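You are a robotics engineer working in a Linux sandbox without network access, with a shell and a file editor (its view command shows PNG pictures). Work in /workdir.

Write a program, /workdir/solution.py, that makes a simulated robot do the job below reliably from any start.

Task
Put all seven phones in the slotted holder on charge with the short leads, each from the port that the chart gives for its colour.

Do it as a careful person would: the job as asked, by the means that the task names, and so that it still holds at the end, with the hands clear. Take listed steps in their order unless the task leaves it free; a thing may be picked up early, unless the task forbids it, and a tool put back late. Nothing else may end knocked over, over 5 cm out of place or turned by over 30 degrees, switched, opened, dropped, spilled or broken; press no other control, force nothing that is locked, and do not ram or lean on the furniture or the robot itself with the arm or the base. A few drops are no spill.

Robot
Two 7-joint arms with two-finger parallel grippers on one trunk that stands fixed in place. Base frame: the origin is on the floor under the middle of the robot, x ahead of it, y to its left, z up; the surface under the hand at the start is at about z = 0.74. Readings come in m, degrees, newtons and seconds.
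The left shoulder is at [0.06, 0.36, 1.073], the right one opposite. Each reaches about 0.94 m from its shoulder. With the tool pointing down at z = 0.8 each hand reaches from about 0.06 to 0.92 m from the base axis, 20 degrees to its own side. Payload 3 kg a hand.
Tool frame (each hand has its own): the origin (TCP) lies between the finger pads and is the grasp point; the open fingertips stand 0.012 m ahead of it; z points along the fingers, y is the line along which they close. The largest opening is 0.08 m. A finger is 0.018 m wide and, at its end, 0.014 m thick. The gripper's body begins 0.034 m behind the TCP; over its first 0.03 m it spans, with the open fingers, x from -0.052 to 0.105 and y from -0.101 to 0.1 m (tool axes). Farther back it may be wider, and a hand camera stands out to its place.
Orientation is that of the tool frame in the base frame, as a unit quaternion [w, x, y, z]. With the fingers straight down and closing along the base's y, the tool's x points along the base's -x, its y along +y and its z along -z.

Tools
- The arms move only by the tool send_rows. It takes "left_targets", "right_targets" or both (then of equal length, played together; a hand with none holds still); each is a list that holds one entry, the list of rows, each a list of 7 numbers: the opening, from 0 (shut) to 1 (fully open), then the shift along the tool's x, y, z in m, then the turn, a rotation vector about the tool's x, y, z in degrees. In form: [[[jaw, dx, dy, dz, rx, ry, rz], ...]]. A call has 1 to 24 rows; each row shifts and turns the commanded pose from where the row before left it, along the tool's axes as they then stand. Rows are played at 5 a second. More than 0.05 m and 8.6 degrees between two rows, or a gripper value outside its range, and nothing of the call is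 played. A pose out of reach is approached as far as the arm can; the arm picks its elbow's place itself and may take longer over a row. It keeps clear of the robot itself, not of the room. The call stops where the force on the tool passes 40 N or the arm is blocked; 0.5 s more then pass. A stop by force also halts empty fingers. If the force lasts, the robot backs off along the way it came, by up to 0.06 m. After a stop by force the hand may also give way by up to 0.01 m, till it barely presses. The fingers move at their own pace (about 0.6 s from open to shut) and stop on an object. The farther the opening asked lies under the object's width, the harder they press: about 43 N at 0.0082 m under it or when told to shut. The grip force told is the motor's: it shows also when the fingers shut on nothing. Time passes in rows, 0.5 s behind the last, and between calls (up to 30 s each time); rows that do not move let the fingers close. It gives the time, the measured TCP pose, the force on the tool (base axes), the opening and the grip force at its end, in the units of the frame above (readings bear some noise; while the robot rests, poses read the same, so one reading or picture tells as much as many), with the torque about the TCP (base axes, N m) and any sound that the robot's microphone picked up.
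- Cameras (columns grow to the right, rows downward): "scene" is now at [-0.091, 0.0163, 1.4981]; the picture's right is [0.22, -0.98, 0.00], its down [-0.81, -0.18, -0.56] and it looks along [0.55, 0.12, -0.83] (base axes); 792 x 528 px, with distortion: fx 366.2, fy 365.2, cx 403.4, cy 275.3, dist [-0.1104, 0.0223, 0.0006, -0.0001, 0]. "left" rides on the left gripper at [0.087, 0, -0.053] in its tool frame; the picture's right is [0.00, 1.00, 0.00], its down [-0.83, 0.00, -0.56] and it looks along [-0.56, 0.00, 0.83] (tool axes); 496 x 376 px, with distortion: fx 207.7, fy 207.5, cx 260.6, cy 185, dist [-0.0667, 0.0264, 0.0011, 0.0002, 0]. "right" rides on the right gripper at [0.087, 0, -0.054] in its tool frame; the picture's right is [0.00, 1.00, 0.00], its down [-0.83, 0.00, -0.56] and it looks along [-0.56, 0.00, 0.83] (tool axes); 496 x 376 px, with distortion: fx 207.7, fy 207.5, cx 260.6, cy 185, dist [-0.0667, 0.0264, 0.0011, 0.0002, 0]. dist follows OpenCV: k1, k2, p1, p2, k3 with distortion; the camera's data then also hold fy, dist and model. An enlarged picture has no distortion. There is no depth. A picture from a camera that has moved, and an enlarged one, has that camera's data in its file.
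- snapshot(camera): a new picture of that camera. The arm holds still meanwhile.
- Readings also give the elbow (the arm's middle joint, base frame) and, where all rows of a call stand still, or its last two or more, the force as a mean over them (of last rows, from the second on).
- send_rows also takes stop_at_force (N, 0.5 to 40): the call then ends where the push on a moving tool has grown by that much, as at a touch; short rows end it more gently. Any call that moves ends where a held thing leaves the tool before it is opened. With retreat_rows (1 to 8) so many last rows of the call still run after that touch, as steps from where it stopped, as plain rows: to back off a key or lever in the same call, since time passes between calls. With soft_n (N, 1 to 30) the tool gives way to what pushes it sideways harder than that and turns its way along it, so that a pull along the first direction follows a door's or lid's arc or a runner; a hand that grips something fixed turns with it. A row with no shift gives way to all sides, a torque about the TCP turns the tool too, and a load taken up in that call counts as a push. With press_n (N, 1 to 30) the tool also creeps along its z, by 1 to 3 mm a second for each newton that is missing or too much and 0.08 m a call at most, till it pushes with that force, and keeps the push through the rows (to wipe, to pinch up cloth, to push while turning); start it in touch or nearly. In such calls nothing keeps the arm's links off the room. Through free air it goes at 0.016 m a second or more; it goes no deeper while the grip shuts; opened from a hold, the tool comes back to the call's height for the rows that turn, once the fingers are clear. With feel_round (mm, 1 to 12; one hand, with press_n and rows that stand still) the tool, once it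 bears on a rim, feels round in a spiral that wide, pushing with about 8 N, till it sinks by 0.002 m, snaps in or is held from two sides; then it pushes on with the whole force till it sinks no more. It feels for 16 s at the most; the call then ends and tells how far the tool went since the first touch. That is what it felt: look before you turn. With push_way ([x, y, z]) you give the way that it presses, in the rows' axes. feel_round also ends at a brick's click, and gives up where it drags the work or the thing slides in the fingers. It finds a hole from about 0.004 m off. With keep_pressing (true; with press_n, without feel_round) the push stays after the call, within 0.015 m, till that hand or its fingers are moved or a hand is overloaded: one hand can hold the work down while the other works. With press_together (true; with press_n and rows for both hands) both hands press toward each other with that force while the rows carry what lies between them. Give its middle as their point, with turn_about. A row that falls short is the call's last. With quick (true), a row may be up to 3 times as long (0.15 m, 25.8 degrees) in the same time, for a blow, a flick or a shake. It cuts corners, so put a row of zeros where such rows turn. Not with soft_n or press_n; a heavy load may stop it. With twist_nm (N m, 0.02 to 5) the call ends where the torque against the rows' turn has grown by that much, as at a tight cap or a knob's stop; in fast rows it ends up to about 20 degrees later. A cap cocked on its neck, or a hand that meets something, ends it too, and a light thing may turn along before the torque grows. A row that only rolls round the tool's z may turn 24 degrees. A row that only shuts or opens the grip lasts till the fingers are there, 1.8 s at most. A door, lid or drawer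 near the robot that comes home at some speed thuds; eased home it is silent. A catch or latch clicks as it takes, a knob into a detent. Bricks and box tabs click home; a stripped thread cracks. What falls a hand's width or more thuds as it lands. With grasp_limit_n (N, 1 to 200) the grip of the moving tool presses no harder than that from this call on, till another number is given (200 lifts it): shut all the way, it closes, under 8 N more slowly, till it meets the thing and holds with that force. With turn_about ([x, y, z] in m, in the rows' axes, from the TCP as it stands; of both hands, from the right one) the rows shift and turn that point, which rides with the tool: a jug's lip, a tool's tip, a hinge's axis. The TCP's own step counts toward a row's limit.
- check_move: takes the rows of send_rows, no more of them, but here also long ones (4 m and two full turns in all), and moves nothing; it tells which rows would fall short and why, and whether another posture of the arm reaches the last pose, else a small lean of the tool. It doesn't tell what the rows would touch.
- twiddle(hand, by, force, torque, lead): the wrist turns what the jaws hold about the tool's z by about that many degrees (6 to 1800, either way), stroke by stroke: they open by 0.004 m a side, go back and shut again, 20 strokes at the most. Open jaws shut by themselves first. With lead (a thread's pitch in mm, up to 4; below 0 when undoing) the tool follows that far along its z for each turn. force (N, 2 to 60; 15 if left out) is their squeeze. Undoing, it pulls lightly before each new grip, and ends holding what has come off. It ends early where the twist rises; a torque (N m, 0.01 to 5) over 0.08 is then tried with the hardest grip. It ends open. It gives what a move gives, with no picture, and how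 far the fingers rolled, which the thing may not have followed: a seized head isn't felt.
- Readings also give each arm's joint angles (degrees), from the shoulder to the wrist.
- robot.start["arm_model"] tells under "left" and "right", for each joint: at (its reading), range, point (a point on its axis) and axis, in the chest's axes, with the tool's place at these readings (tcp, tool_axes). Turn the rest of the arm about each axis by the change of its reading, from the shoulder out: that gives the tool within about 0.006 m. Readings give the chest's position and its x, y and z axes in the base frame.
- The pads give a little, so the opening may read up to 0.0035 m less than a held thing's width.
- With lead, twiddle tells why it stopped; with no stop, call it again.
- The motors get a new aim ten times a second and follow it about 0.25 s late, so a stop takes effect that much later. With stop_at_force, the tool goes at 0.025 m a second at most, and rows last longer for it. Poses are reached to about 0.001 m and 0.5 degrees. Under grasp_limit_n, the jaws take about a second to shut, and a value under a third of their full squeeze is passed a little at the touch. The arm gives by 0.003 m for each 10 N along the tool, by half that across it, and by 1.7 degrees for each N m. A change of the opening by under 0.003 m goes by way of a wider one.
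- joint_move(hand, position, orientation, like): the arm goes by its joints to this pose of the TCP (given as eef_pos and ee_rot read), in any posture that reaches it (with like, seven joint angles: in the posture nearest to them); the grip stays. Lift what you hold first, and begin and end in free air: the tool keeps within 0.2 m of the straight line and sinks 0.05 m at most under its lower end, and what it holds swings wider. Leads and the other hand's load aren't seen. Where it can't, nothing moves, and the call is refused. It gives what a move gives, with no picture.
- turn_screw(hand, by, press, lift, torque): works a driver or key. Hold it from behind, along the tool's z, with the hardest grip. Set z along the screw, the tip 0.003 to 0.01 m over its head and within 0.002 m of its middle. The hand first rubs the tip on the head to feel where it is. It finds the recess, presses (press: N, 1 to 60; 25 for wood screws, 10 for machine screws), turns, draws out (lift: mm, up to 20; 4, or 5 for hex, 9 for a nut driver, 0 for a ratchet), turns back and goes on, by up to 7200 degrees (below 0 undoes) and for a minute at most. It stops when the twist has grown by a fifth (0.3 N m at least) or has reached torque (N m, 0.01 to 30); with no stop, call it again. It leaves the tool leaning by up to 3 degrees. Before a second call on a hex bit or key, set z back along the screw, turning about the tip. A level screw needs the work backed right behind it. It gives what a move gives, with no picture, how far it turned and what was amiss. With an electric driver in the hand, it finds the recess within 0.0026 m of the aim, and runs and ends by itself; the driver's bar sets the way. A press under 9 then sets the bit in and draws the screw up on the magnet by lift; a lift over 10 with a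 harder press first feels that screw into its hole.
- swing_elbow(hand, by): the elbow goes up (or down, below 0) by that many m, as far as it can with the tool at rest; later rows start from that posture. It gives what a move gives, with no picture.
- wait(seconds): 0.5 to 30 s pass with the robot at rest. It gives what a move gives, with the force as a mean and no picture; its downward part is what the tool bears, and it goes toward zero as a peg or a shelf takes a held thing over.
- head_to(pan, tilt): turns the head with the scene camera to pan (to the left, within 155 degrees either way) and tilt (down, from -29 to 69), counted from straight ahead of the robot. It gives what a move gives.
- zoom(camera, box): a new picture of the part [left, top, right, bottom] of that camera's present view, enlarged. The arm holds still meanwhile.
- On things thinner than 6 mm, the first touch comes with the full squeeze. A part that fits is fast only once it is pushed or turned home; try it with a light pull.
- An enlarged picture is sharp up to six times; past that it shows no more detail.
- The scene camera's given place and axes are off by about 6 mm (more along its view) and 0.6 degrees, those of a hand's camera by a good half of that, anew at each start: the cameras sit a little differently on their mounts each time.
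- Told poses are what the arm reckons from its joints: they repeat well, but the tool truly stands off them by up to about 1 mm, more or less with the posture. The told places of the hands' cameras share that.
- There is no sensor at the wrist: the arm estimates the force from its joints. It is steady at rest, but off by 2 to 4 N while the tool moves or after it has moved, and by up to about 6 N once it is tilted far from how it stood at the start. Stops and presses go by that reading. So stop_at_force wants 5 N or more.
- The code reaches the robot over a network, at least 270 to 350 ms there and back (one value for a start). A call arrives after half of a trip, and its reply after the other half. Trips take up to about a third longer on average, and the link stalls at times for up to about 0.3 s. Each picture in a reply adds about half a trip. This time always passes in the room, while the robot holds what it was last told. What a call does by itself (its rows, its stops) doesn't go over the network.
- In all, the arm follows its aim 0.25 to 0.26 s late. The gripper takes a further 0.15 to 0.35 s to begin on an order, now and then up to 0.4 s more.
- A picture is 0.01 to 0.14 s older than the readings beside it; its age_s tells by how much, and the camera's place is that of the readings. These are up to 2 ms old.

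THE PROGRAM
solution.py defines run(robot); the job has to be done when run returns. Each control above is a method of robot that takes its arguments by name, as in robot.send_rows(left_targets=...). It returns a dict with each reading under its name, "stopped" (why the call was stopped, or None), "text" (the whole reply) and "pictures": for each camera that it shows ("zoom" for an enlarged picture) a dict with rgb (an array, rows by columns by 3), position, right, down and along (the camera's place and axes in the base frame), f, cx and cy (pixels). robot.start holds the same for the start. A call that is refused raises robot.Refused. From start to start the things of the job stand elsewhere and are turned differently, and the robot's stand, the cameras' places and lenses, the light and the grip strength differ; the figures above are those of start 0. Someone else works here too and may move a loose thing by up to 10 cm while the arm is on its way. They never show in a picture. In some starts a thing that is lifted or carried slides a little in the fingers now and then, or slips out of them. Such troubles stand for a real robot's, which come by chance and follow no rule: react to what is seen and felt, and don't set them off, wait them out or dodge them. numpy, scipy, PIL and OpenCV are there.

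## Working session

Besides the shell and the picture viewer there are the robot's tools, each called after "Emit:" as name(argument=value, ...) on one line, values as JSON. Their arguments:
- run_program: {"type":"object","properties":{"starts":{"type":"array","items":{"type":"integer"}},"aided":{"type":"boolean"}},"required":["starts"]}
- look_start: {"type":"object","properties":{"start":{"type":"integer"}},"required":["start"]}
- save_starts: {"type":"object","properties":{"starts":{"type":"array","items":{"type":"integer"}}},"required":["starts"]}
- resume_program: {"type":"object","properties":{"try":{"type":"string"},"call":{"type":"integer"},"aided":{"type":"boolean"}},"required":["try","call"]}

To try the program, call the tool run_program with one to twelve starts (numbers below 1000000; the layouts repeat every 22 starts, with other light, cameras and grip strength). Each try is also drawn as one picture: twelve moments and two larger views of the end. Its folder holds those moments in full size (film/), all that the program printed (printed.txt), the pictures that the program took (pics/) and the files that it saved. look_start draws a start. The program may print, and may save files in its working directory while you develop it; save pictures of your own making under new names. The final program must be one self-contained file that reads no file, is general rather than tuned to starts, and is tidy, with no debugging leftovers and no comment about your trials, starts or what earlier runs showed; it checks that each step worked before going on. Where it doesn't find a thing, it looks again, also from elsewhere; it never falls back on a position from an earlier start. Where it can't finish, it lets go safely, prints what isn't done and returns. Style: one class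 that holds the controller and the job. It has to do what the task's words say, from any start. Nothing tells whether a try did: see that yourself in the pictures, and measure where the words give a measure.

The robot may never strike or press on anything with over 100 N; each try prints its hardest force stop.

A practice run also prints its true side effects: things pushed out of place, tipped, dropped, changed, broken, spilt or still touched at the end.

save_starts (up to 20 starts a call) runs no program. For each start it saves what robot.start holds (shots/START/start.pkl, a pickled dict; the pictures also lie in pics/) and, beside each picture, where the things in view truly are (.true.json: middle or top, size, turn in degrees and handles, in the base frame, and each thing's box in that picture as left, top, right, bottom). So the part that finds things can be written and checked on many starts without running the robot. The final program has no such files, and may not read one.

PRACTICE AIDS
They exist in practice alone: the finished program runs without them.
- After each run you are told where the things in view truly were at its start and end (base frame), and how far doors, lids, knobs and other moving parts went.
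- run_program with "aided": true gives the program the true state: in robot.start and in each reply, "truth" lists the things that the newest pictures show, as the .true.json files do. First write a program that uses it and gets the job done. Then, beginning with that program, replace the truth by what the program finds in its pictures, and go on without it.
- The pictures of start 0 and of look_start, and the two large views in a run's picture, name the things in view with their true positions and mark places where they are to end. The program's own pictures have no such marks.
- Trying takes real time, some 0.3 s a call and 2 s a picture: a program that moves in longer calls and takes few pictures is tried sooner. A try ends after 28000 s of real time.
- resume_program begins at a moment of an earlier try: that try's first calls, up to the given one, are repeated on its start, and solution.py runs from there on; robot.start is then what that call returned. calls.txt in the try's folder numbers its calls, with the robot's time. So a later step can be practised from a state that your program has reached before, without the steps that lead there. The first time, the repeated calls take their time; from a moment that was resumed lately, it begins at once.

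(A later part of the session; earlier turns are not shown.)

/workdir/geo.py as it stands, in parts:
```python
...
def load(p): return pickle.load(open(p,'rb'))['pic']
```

View /workdir/viz/a.png

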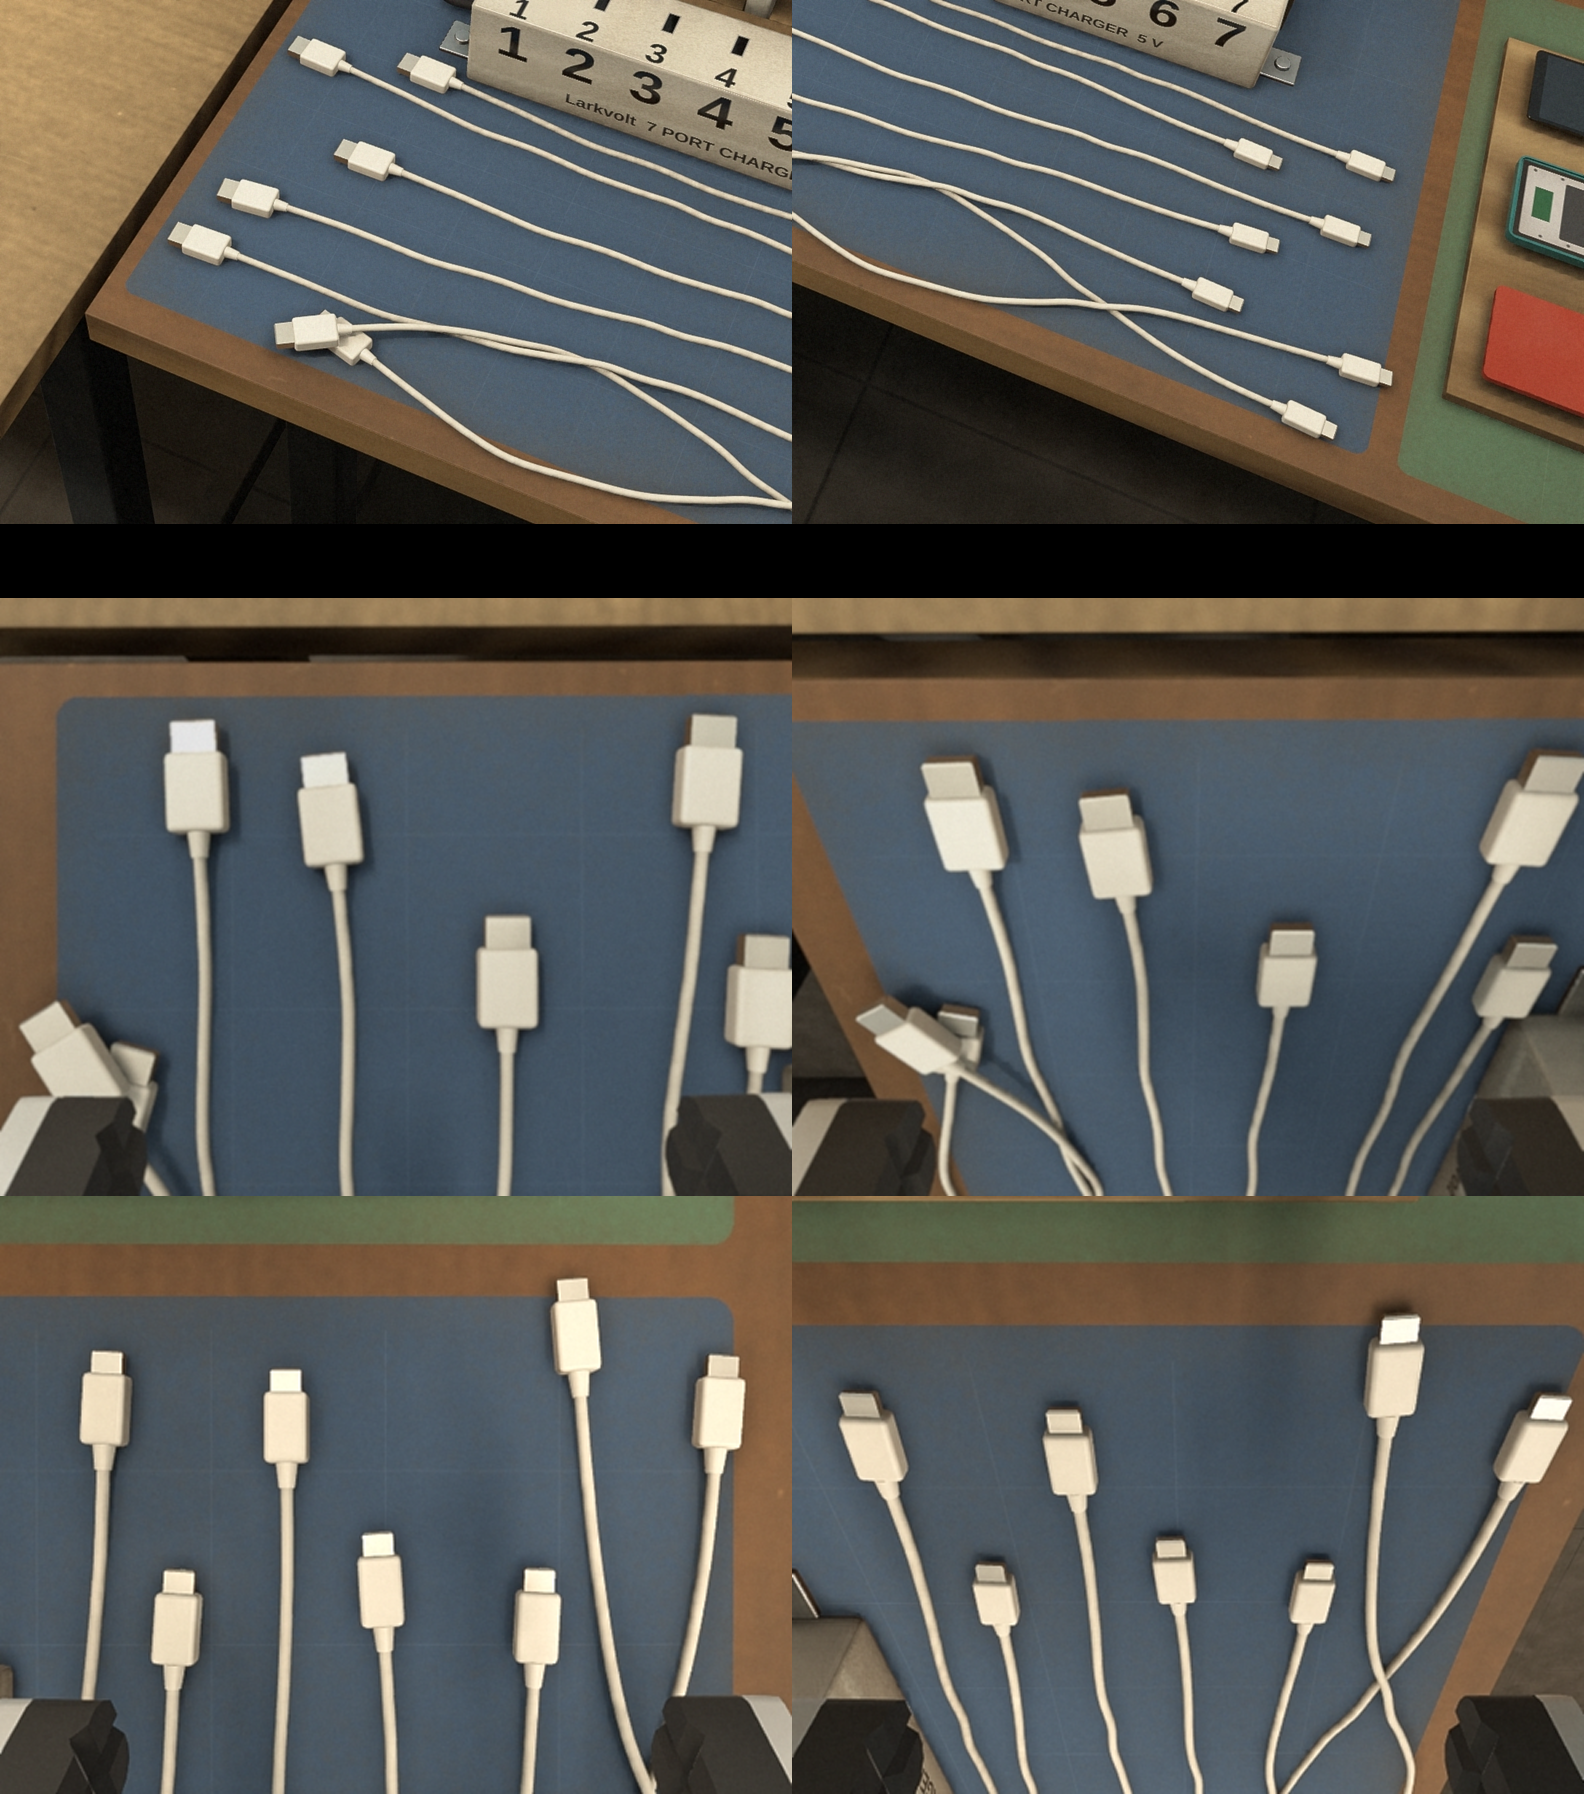

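Emit:
run_program(starts=[0,1,2,12,5,3,13,10])

```text
start 0: the program ran to its end; ended at 67 s after 42 calls; force stops 0; side effects: none; picture: runs/010_start0/film.png
truly, at the start (base frame, m): short lead middle [0.355, 0.024, 0.742]; wide plug middle [0.347, 0.21, 0.744], turned 91.0 degrees; slim plug middle [0.363, -0.16, 0.743], turned 94.0 degrees; short lead middle [0.384, 0.09, 0.742]; wide plug middle [0.393, 0.276, 0.744], turned 86.0 degrees; slim plug middle [0.376, -0.093, 0.743], turned 88.0 degrees; short lead middle [0.402, 0.028, 0.742]; wide plug middle [0.407, 0.214, 0.744], turned 87.0 degrees; slim plug middle [0.396, -0.156, 0.743], turned 89.0 degrees; short lead middle [0.433, 0.086, 0.742]; wide plug middle [0.433, 0.272, 0.744], turned 88.0 degrees; slim plug middle [0.433, -0.098, 0.743], turned 93.0 degrees; short lead middle [0.458, 0.042, 0.742]; wide plug middle [0.458, 0.228, 0.744], turned 88.0 degrees; slim plug middle [0.458, -0.142, 0.743], turned 93.0 degrees; short lead middle [0.483, 0.086, 0.742]
truly, at the end (base frame, m): short lead middle [0.355, 0.024, 0.742]; wide plug middle [0.347, 0.21, 0.744], turned 91.0 degrees; slim plug middle [0.363, -0.16, 0.743], turned 94.0 degrees; short lead middle [0.384, 0.09, 0.742]; wide plug middle [0.393, 0.276, 0.744], turned 86.0 degrees; slim plug middle [0.376, -0.093, 0.743], turned 88.0 degrees; short lead middle [0.402, 0.028, 0.742]; wide plug middle [0.407, 0.214, 0.744], turned 87.0 degrees; slim plug middle [0.396, -0.156, 0.743], turned 89.0 degrees; short lead middle [0.433, 0.086, 0.742]; wide plug middle [0.433, 0.272, 0.744], turned 88.0 degrees; slim plug middle [0.433, -0.098, 0.743], turned 93.0 degrees; short lead middle [0.458, 0.042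, 0.742]; wide plug middle [0.458, 0.228, 0.744], turned 88.0 degrees; slim plug middle [0.458, -0.142, 0.743], turned 93.0 degrees; short lead middle [0.483, 0.086, 0.742]
[0.566  0.0685 0.8016] 3.9
[0.5683 0.0652 0.8227] -0.005384832013276698 {'scene': array([ 0.0007, -0.0028, -0.0325,  0.0093, -0.0003,  0.0104]), 'right': array([ 0.0021,  0.0115, -0.0178, -0.0052, -0.0031,  0.003 ]), 'left': array([-0.0004,  0.0143, -0.0172, -0.0025,  0.0072,  0.0068])} 43.6 48.350884675979614
[[  66.8888  115.6679   78.8654]
 [  67.0035   77.1605   78.7582]
 [  67.2529   38.5209   78.7218]
 [  67.2435   -0.0614   78.6696]
 [  66.9047  -38.566    78.8417]
 [  66.7656  -77.0988   78.8885]
 [  66.7123 -115.5889   78.9377]]
['red', 'yellow', 'green', 'white', 'purple', 'orange', 'black']
66.7 71.30722117424011

start 1: the program crashed; ended at 18 s after 12 calls; force stops 1, the hardest at 40 N; side effects: ch white is still touched; picture: runs/010_start1/film.png
truly, at the start (base frame, m): short lead middle [0.346, 0.062, 0.743]; wide plug middle [0.349, 0.242, 0.744], turned 116.0 degrees; slim plug middle [0.376, -0.117, 0.743], turned -14.0 degrees; short lead middle [0.382, 0.148, 0.743]; wide plug middle [0.371, 0.333, 0.744], turned 99.0 degrees; slim plug middle [0.387, -0.035, 0.743], turned 88.0 degrees; short lead middle [0.366, 0.083, 0.744]; wide plug middle [0.342, 0.256, 0.752], turned 149.0 degrees; slim plug middle [0.336, -0.096, 0.743], turned 50.0 degrees; short lead middle [0.42, 0.138, 0.742]; wide plug middle [0.409, 0.324, 0.744], turned 94.0 degrees; slim plug middle [0.431, -0.045, 0.743], turned 125.0 degrees; short lead middle [0.458, 0.092, 0.742]; wide plug middle [0.458, 0.278, 0.744], turned 88.0 degrees; slim plug middle [0.458, -0.092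, 0.743], turned 93.0 degrees; short lead middle [0.501, 0.148, 0.742]
truly, at the end (base frame, m): short lead middle [0.346, 0.062, 0.743]; wide plug middle [0.349, 0.242, 0.744], turned 116.0 degrees; slim plug middle [0.376, -0.117, 0.743], turned -14.0 degrees; short lead middle [0.382, 0.148, 0.743]; wide plug middle [0.371, 0.333, 0.744], turned 99.0 degrees; slim plug middle [0.387, -0.035, 0.743], turned 88.0 degrees; short lead middle [0.366, 0.083, 0.744]; wide plug middle [0.342, 0.256, 0.752], turned 149.0 degrees; slim plug middle [0.336, -0.096, 0.743], turned 50.0 degrees; short lead middle [0.42, 0.138, 0.742]; wide plug middle [0.409, 0.324, 0.744], turned 94.0 degrees; slim plug middle [0.431, -0.045, 0.743], turned 125.0 degrees; short lead middle [0.458, 0.092, 0.742]; wide plug middle [0.458, 0.278, 0.744], turned 88.0 degrees; slim plug middle [0.458, -0.092, 0.743], turned 93.0 degrees; short lead middle [0.501, 0.148, 0.742]
[0.5605 0.1075 0.8016] 4.4
Traceback (most recent call last):
  File "solution.py", line 573, in run
    views=c.calibrate(); print(c.station[:3,3],c.station[1,0],c.correction,c.state['t'],time.time()-t0)
  File "solution.py", line 462, in calibrate
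    heights.append(self.feel_height(hand))
                   ~~~~~~~~~~~~~~~~^^^^^^
  File "solution.py", line 471, in feel_height
    self.go(hand, shifted(touch, self.station[:3, :3] @ [-0.04, 0, 0.1]), shifted(touch, Z * 0.018))
    ~~~~~~~^^^^^^^^^^^^^^^^^^^^^^^^^^^^^^^^^^^^^^^^^^^^^^^^^^^^^^^^^^^^^^^^^^^^^^^^^^^^^^^^^^^^^^^^^
  File "solution.py", line 309, in go
    self.go_both({hand: path}, **options)
    ~~~~~~~~~~~~^^^^^^^^^^^^^^^^^^^^^^^^^
  File "solution.py", line 313, in go_both
    raise RuntimeError(f"a move ended early: {self.state['stopped'] or 'out of reach'}")
RuntimeError: a move ended early: stopped in row 7 (left hand): the force on the tool passed its limit at 40 N (the readings are from after the stop); the commanded pose is now the measured one

start 2: the program ran to its end; ended at 69 s after 42 calls; force stops 0; side effects: none; picture: runs/010_start2/film.png
truly, at the start (base frame, m): short lead middle [0.353, -0.129, 0.742]; wide plug middle [0.349, 0.057, 0.744], turned 89.0 degrees; slim plug middle [0.357, -0.312, 0.743], turned 92.0 degrees; short lead middle [0.367, -0.068, 0.742]; wide plug middle [0.359, 0.117, 0.744], turned 91.0 degrees; slim plug middle [0.375, -0.252, 0.743], turned 94.0 degrees; short lead middle [0.408, -0.108, 0.742]; wide plug middle [0.408, 0.078, 0.744], turned 88.0 degrees; slim plug middle [0.408, -0.292, 0.743], turned 93.0 degrees; short lead middle [0.433, -0.064, 0.742]; wide plug middle [0.433, 0.122, 0.744], turned 88.0 degrees; slim plug middle [0.433, -0.248, 0.743], turned 93.0 degrees; short lead middle [0.461, -0.123, 0.742]; wide plug middle [0.459, 0.063, 0.744], turned 89.0 degrees; slim plug middle [0.464, -0.306, 0.743], turned 92.0 degrees; short lead middle [0.48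, -0.057, 0.742]
truly, at the end (base frame, m): short lead middle [0.353, -0.129, 0.742]; wide plug middle [0.349, 0.057, 0.744], turned 89.0 degrees; slim plug middle [0.357, -0.312, 0.743], turned 92.0 degrees; short lead middle [0.367, -0.068, 0.742]; wide plug middle [0.359, 0.117, 0.744], turned 91.0 degrees; slim plug middle [0.375, -0.252, 0.743], turned 94.0 degrees; short lead middle [0.408, -0.108, 0.742]; wide plug middle [0.408, 0.078, 0.744], turned 88.0 degrees; slim plug middle [0.408, -0.292, 0.743], turned 93.0 degrees; short lead middle [0.433, -0.064, 0.742]; wide plug middle [0.433, 0.122, 0.744], turned 88.0 degrees; slim plug middle [0.433, -0.248, 0.743], turned 93.0 degrees; short lead middle [0.461, -0.123, 0.742]; wide plug middle [0.459, 0.063, 0.744], turned 89.0 degrees; slim plug middle [0.464, -0.306, 0.743], turned 92.0 degrees; short lead middle [0.48, -0.057, 0.742]
[ 0.5625 -0.082   0.8016] 3.8
[ 0.5668 -0.0847  0.8227] 0.00041885677814698104 {'scene': array([ 0.0012, -0.0032, -0.0497,  0.0081,  0.0012,  0.0112]), 'right': array([ 0.0015,  0.014 , -0.0199, -0.0008,  0.0071,  0.0009]), 'left': array([-0.003 ,  0.0103, -0.0147, -0.0046,  0.0054,  0.0006])} 45.4 54.11696004867554
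[[  66.9721  115.5206   78.9491]
 [  67.1192   77.0273   78.8013]
 [  67.1671   38.4669   78.7706]
 [  67.1972   -0.1071   78.7311]
 [  66.9762  -38.649    78.8713]
 [  66.8199  -77.1271   78.945 ]
 [  66.7092 -115.5924   78.9735]]
['red', 'yellow', 'green', 'white', 'purple', 'orange', 'black']
69.0 79.89851760864258

start 12: the program crashed; ended at 19 s after 12 calls; force stops 1, the hardest at 40 N; side effects: ch green is still touched; picture: runs/010_start12/film.png
truly, at the start (base frame, m): short lead middle [0.507, -0.003, 0.742]; wide plug middle [0.507, 0.183, 0.744], turned 88.0 degrees; slim plug middle [0.507, -0.187, 0.743], turned 91.0 degrees; short lead middle [0.533, 0.036, 0.742]; wide plug middle [0.533, 0.222, 0.744], turned 88.0 degrees; slim plug middle [0.533, -0.148, 0.743], turned 93.0 degrees; short lead middle [0.55, -0.016, 0.742]; wide plug middle [0.552, 0.17, 0.744], turned 88.0 degrees; slim plug middle [0.549, -0.2, 0.743], turned 91.0 degrees; short lead middle [0.583, 0.036, 0.742]; wide plug middle [0.583, 0.222, 0.744], turned 88.0 degrees; slim plug middle [0.583, -0.148, 0.743], turned 93.0 degrees; short lead middle [0.6, -0.02, 0.742]; wide plug middle [0.609, 0.165, 0.744], turned 85.0 degrees; slim plug middle [0.591, -0.204, 0.743], turned 88.0 degrees; short lead middle [0.672, 0.05, 0.742]
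truly, at the end (base frame, m): short lead middle [0.507, -0.003, 0.742]; wide plug middle [0.507, 0.183, 0.744], turned 88.0 degrees; slim plug middle [0.507, -0.187, 0.743], turned 91.0 degrees; short lead middle [0.533, 0.036, 0.742]; wide plug middle [0.533, 0.222, 0.744], turned 88.0 degrees; slim plug middle [0.533, -0.148, 0.743], turned 93.0 degrees; short lead middle [0.55, -0.016, 0.742]; wide plug middle [0.552, 0.17, 0.744], turned 88.0 degrees; slim plug middle [0.549, -0.2, 0.743], turned 91.0 degrees; short lead middle [0.583, 0.036, 0.742]; wide plug middle [0.583, 0.222, 0.744], turned 88.0 degrees; slim plug middle [0.583, -0.148, 0.743], turned 93.0 degrees; short lead middle [0.6, -0.02, 0.742]; wide plug middle [0.609, 0.165, 0.744], turned 85.0 degrees; slim plug middle [0.591, -0.204, 0.743], turned 88.0 degrees; short lead middle [0.672, 0.05, 0.742]
[0.714  0.0295 0.8016] 4.0
Traceback (most recent call last):
  File "solution.py", line 573, in run
    views=c.calibrate(); print(c.station[:3,3],c.station[1,0],c.correction,c.state['t'],time.time()-t0)
  File "solution.py", line 462, in calibrate
    heights.append(self.feel_height(hand))
                   ~~~~~~~~~~~~~~~~^^^^^^
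  File "solution.py", line 471, in feel_height
    self.go(hand, shifted(touch, self.station[:3, :3] @ [-0.04, 0, 0.1]), shifted(touch, Z * 0.018))
    ~~~~~~~^^^^^^^^^^^^^^^^^^^^^^^^^^^^^^^^^^^^^^^^^^^^^^^^^^^^^^^^^^^^^^^^^^^^^^^^^^^^^^^^^^^^^^^^^
  File "solution.py", line 309, in go
    self.go_both({hand: path}, **options)
    ~~~~~~~~~~~~^^^^^^^^^^^^^^^^^^^^^^^^^
  File "solution.py", line 313, in go_both
    raise RuntimeError(f"a move ended early: {self.state['stopped'] or 'out of reach'}")
RuntimeError: a move ended early: stopped in row 7 (left hand): the force on the tool passed its limit at 40 N (the readings are from after the stop); the commanded pose is now the measured one

start 5: the program ran to its end; ended at 65 s after 42 calls; force stops 0; side effects: none; picture: runs/010_start5/film.png
truly, at the start (base frame, m): short lead middle [0.438, -0.116, 0.742]; wide plug middle [0.436, 0.07, 0.744], turned 89.0 degrees; slim plug middle [0.44, -0.3, 0.743], turned 92.0 degrees; short lead middle [0.483, -0.014, 0.742]; wide plug middle [0.483, 0.172, 0.744], turned 88.0 degrees; slim plug middle [0.483, -0.198, 0.743], turned 93.0 degrees; short lead middle [0.508, -0.058, 0.742]; wide plug middle [0.508, 0.128, 0.744], turned 88.0 degrees; slim plug middle [0.508, -0.242, 0.743], turned 93.0 degrees; short lead middle [0.531, -0.002, 0.742]; wide plug middle [0.529, 0.184, 0.744], turned 89.0 degrees; slim plug middle [0.533, -0.186, 0.743], turned 92.0 degrees; short lead middle [0.562, -0.061, 0.742]; wide plug middle [0.556, 0.125, 0.744], turned 81.0 degrees; slim plug middle [0.568, -0.245, 0.743], turned 92.0 degrees; short lead middle [0.57, -0.005, 0.742]
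truly, at the end (base frame, m): short lead middle [0.438, -0.116, 0.742]; wide plug middle [0.436, 0.07, 0.744], turned 89.0 degrees; slim plug middle [0.44, -0.3, 0.743], turned 92.0 degrees; short lead middle [0.483, -0.014, 0.742]; wide plug middle [0.483, 0.172, 0.744], turned 88.0 degrees; slim plug middle [0.483, -0.198, 0.743], turned 93.0 degrees; short lead middle [0.508, -0.058, 0.742]; wide plug middle [0.508, 0.128, 0.744], turned 88.0 degrees; slim plug middle [0.508, -0.242, 0.743], turned 93.0 degrees; short lead middle [0.531, -0.002, 0.742]; wide plug middle [0.529, 0.184, 0.744], turned 89.0 degrees; slim plug middle [0.533, -0.186, 0.743], turned 92.0 degrees; short lead middle [0.562, -0.061, 0.742]; wide plug middle [0.556, 0.125, 0.744], turned 81.0 degrees; slim plug middle [0.568, -0.245, 0.743], turned 92.0 degrees; short lead middle [0.57, -0.005, 0.742]
[ 0.659  -0.016   0.8016] 3.3
[0.6678 0.004  0.822 ] 0.012445960343417809 {'scene': array([-0.0056, -0.0008, -0.0281,  0.0149, -0.0119, -0.0089]), 'right': array([-0.0018,  0.0146, -0.0241, -0.0075,  0.0142, -0.0115]), 'left': array([ 0.0013,  0.0127, -0.0255, -0.0082,  0.0062, -0.009 ])} 43.9 54.263649702072144
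[[  66.8231  115.7126   79.2694]
 [  66.7258   77.0927   79.1729]
 [  67.0366   38.4805   79.0694]
 [  67.2524   -0.0885   78.8822]
 [  67.0087  -38.5964   78.9429]
 [  66.7284  -81.7912   78.7934]
 [  66.8106 -119.8443   79.0875]]
['black', 'red', 'yellow', 'green', 'white', 'purple', 'orange']
65.0 79.20637631416321

start 3: the program ran to its end; ended at 67 s after 42 calls; force stops 0; side effects: none; picture: runs/010_start3/film.png
truly, at the start (base frame, m): short lead middle [0.39, -0.052, 0.742]; wide plug middle [0.386, 0.134, 0.744], turned 90.0 degrees; slim plug middle [0.394, -0.236, 0.743], turned 92.0 degrees; short lead middle [0.421, -0.015, 0.742]; wide plug middle [0.421, 0.171, 0.744], turned 88.0 degrees; slim plug middle [0.421, -0.198, 0.743], turned 94.0 degrees; short lead middle [0.442, -0.083, 0.742]; wide plug middle [0.451, 0.103, 0.744], turned 93.0 degrees; slim plug middle [0.432, -0.266, 0.743], turned 87.0 degrees; short lead middle [0.466, -0.013, 0.742]; wide plug middle [0.46, 0.173, 0.744], turned 88.0 degrees; slim plug middle [0.472, -0.196, 0.743], turned 92.0 degrees; short lead middle [0.51, -0.073, 0.742]; wide plug middle [0.506, 0.113, 0.744], turned 90.0 degrees; slim plug middle [0.515, -0.257, 0.743], turned 92.0 degrees; short lead middle [0.563, -0.002, 0.742]
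truly, at the end (base frame, m): short lead middle [0.39, -0.052, 0.742]; wide plug middle [0.386, 0.134, 0.744], turned 90.0 degrees; slim plug middle [0.394, -0.236, 0.743], turned 92.0 degrees; short lead middle [0.421, -0.015, 0.742]; wide plug middle [0.421, 0.171, 0.744], turned 88.0 degrees; slim plug middle [0.421, -0.198, 0.743], turned 94.0 degrees; short lead middle [0.442, -0.083, 0.742]; wide plug middle [0.451, 0.103, 0.744], turned 93.0 degrees; slim plug middle [0.432, -0.266, 0.743], turned 87.0 degrees; short lead middle [0.466, -0.013, 0.742]; wide plug middle [0.46, 0.173, 0.744], turned 88.0 degrees; slim plug middle [0.472, -0.196, 0.743], turned 92.0 degrees; short lead middle [0.51, -0.073, 0.742]; wide plug middle [0.506, 0.113, 0.744], turned 90.0 degrees; slim plug middle [0.515, -0.257, 0.743], turned 92.0 degrees; short lead middle [0.563, -0.002, 0.742]
[ 0.607  -0.04    0.8016] 3.5
[ 0.6182 -0.0352  0.8219] 0.007204759231465832 {'scene': array([-0.0007, -0.0028, -0.0304,  0.0157, -0.0038, -0.0049]), 'right': array([-0.002 ,  0.0147, -0.0228, -0.0033,  0.0023, -0.0115]), 'left': array([ 0.0007,  0.016 , -0.0128, -0.0028,  0.006 , -0.0011])} 45.1 50.170491456985474
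[[  66.7874  115.5608   79.0331]
 [  66.873    77.09     78.9999]
 [  67.1241   38.5112   79.0038]
 [  67.2361   -0.0173   78.9326]
 [  67.1116  -38.4736   78.9525]
 [  67.1633  -77.0609   78.9507]
 [  66.9598 -115.6222   79.1727]]
['red', 'yellow', 'green', 'white', 'purple', 'orange', 'black']
67.0 71.78877687454224

start 13: the program crashed; ended at 19 s after 12 calls; force stops 1, the hardest at 40 N; side effects: none; picture: runs/010_start13/film.png
truly, at the start (base frame, m): short lead middle [0.486, 0.063, 0.742]; wide plug middle [0.486, 0.248, 0.744], turned 88.0 degrees; slim plug middle [0.486, -0.121, 0.743], turned 91.0 degrees; short lead middle [0.52, 0.074, 0.742]; wide plug middle [0.519, 0.26, 0.744], turned 89.0 degrees; slim plug middle [0.521, -0.11, 0.743], turned 91.0 degrees; short lead middle [0.556, 0.031, 0.742]; wide plug middle [0.558, 0.217, 0.744], turned 88.0 degrees; slim plug middle [0.554, -0.153, 0.743], turned 91.0 degrees; short lead middle [0.582, 0.1, 0.742]; wide plug middle [0.578, 0.285, 0.744], turned 90.0 degrees; slim plug middle [0.586, -0.084, 0.743], turned 92.0 degrees; short lead middle [0.606, 0.036, 0.742]; wide plug middle [0.598, 0.222, 0.744], turned 91.0 degrees; slim plug middle [0.615, -0.147, 0.743], turned 94.0 degrees; short lead middle [0.633, 0.086, 0.742]
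truly, at the end (base frame, m): short lead middle [0.486, 0.063, 0.742]; wide plug middle [0.486, 0.248, 0.744], turned 88.0 degrees; slim plug middle [0.486, -0.121, 0.743], turned 91.0 degrees; short lead middle [0.52, 0.074, 0.742]; wide plug middle [0.519, 0.26, 0.744], turned 89.0 degrees; slim plug middle [0.521, -0.11, 0.743], turned 91.0 degrees; short lead middle [0.556, 0.031, 0.742]; wide plug middle [0.558, 0.217, 0.744], turned 88.0 degrees; slim plug middle [0.554, -0.153, 0.743], turned 91.0 degrees; short lead middle [0.582, 0.1, 0.742]; wide plug middle [0.578, 0.285, 0.744], turned 90.0 degrees; slim plug middle [0.586, -0.084, 0.743], turned 92.0 degrees; short lead middle [0.606, 0.036, 0.742]; wide plug middle [0.598, 0.222, 0.744], turned 91.0 degrees; slim plug middle [0.615, -0.147, 0.743], turned 94.0 degrees; short lead middle [0.633, 0.086, 0.742]
[0.715  0.059  0.8016] 3.8
Traceback (most recent call last):
  File "solution.py", line 573, in run
    views=c.calibrate(); print(c.station[:3,3],c.station[1,0],c.correction,c.state['t'],time.time()-t0)
  File "solution.py", line 462, in calibrate
    heights.append(self.feel_height(hand))
                   ~~~~~~~~~~~~~~~~^^^^^^
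  File "solution.py", line 471, in feel_height
    self.go(hand, shifted(touch, self.station[:3, :3] @ [-0.04, 0, 0.1]), shifted(touch, Z * 0.018))
    ~~~~~~~^^^^^^^^^^^^^^^^^^^^^^^^^^^^^^^^^^^^^^^^^^^^^^^^^^^^^^^^^^^^^^^^^^^^^^^^^^^^^^^^^^^^^^^^^
  File "solution.py", line 309, in go
    self.go_both({hand: path}, **options)
    ~~~~~~~~~~~~^^^^^^^^^^^^^^^^^^^^^^^^^
  File "solution.py", line 313, in go_both
    raise RuntimeError(f"a move ended early: {self.state['stopped'] or 'out of reach'}")
RuntimeError: a move ended early: stopped in row 7 (left hand): the force on the tool passed its limit at 40 N (the readings are from after the stop); the commanded pose is now the measured one

start 10: the program ran to its end; ended at 70 s after 42 calls; force stops 0; side effects: none; picture: runs/010_start10/film.png
truly, at the start (base frame, m): short lead middle [0.491, -0.055, 0.742]; wide plug middle [0.486, 0.131, 0.744], turned 90.0 degrees; slim plug middle [0.495, -0.238, 0.743], turned 92.0 degrees; short lead middle [0.527, -0.004, 0.742]; wide plug middle [0.521, 0.182, 0.744], turned 90.0 degrees; slim plug middle [0.533, -0.187, 0.743], turned 93.0 degrees; short lead middle [0.564, -0.066, 0.742]; wide plug middle [0.555, 0.119, 0.744], turned 91.0 degrees; slim plug middle [0.574, -0.25, 0.743], turned 94.0 degrees; short lead middle [0.574, -0.009, 0.742]; wide plug middle [0.564, 0.177, 0.744], turned 91.0 degrees; slim plug middle [0.584, -0.193, 0.743], turned 94.0 degrees; short lead middle [0.608, -0.058, 0.742]; wide plug middle [0.608, 0.128, 0.744], turned 88.0 degrees; slim plug middle [0.608, -0.242, 0.743], turned 93.0 degrees; short lead middle [0.633, -0.014, 0.742]
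truly, at the end (base frame, m): short lead middle [0.491, -0.055, 0.742]; wide plug middle [0.486, 0.131, 0.744], turned 90.0 degrees; slim plug middle [0.495, -0.238, 0.743], turned 92.0 degrees; short lead middle [0.527, -0.004, 0.742]; wide plug middle [0.521, 0.182, 0.744], turned 90.0 degrees; slim plug middle [0.533, -0.187, 0.743], turned 93.0 degrees; short lead middle [0.564, -0.066, 0.742]; wide plug middle [0.555, 0.119, 0.744], turned 91.0 degrees; slim plug middle [0.574, -0.25, 0.743], turned 94.0 degrees; short lead middle [0.574, -0.009, 0.742]; wide plug middle [0.564, 0.177, 0.744], turned 91.0 degrees; slim plug middle [0.584, -0.193, 0.743], turned 94.0 degrees; short lead middle [0.608, -0.058, 0.742]; wide plug middle [0.608, 0.128, 0.744], turned 88.0 degrees; slim plug middle [0.608, -0.242, 0.743], turned 93.0 degrees; short lead middle [0.633, -0.014, 0.742]
[ 0.715  -0.0245  0.8016] 3.5
[ 0.7183 -0.0344  0.8225] -0.004078593923019215 {'scene': array([ 0.0012, -0.0032, -0.0226,  0.0115,  0.0073,  0.0102]), 'right': array([ 0.0003,  0.0151, -0.0166, -0.0019, -0.0027,  0.0041]), 'left': array([ 0.0003,  0.0141, -0.0147, -0.0031, -0.0007,  0.0075])} 46.9 53.70413637161255
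[[  66.7007  115.4439   79.1721]
 [  66.8288   76.997    79.079 ]
 [  67.2265   38.3964   78.9731]
 [  67.2125   -0.1202   78.955 ]
 [  66.9334  -38.582    79.0044]
 [  66.7988  -77.073    79.0448]
 [  66.7246 -115.5201   79.1226]]
['red', 'yellow', 'green', 'white', 'purple', 'orange', 'black']
69.5 79.94955325126648
```

```bash
cd /workdir && python3 - <<'E'
import pickle,glob
seen={}
for f in glob.glob('runs/00[5-8]_start0/*.pkl'):
    d=pickle.load(open(f,'rb')); tr=d.get('truth')
    if not tr: continue
    tr=tr['things'] if isinstance(tr,dict) else tr
    for t in tr:
        if t['name'] not in seen or ('plug' in t['name'] and abs(t['centre'][2]-.813)<.003): seen[t['name']]=t
for k,t in seen.items(): print({a:b for a,b in t.items() if a not in('box',)})
E
grep -n "feel_height" -A14 src/d_station.py | sed -n 16,40p
```

```text
{'name': 'short lead', 'centre': [0.355, 0.017, 0.783], 'corners': [[0.348, 0.173, 0.844], [0.363, -0.144, 0.743], [0.363, -0.144, 0.743], [0.348, 0.173, 0.844]], 'top_z': 0.844}
{'name': 'wide plug', 'centre': [0.567, -0.049, 0.812], 'size': [0.008, 0.016, 0.038], 'yaw': 90.0, 'tilt': 3, 'foot_top_z': [0.793, 0.832]}
{'name': 'slim plug', 'centre': [0.583, 0.087, 0.811], 'size': [0.007, 0.012, 0.034], 'yaw': 23.0, 'tilt': 74, 'foot_top_z': [0.801, 0.821]}
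101-            raise RuntimeError("the charger's top was not felt")
102-        return height
103-
104-    def adjust(self, views, reach, heights):
105-        """Fits the station and the mounts to the slots seen; gives the usual error in pixels."""
```

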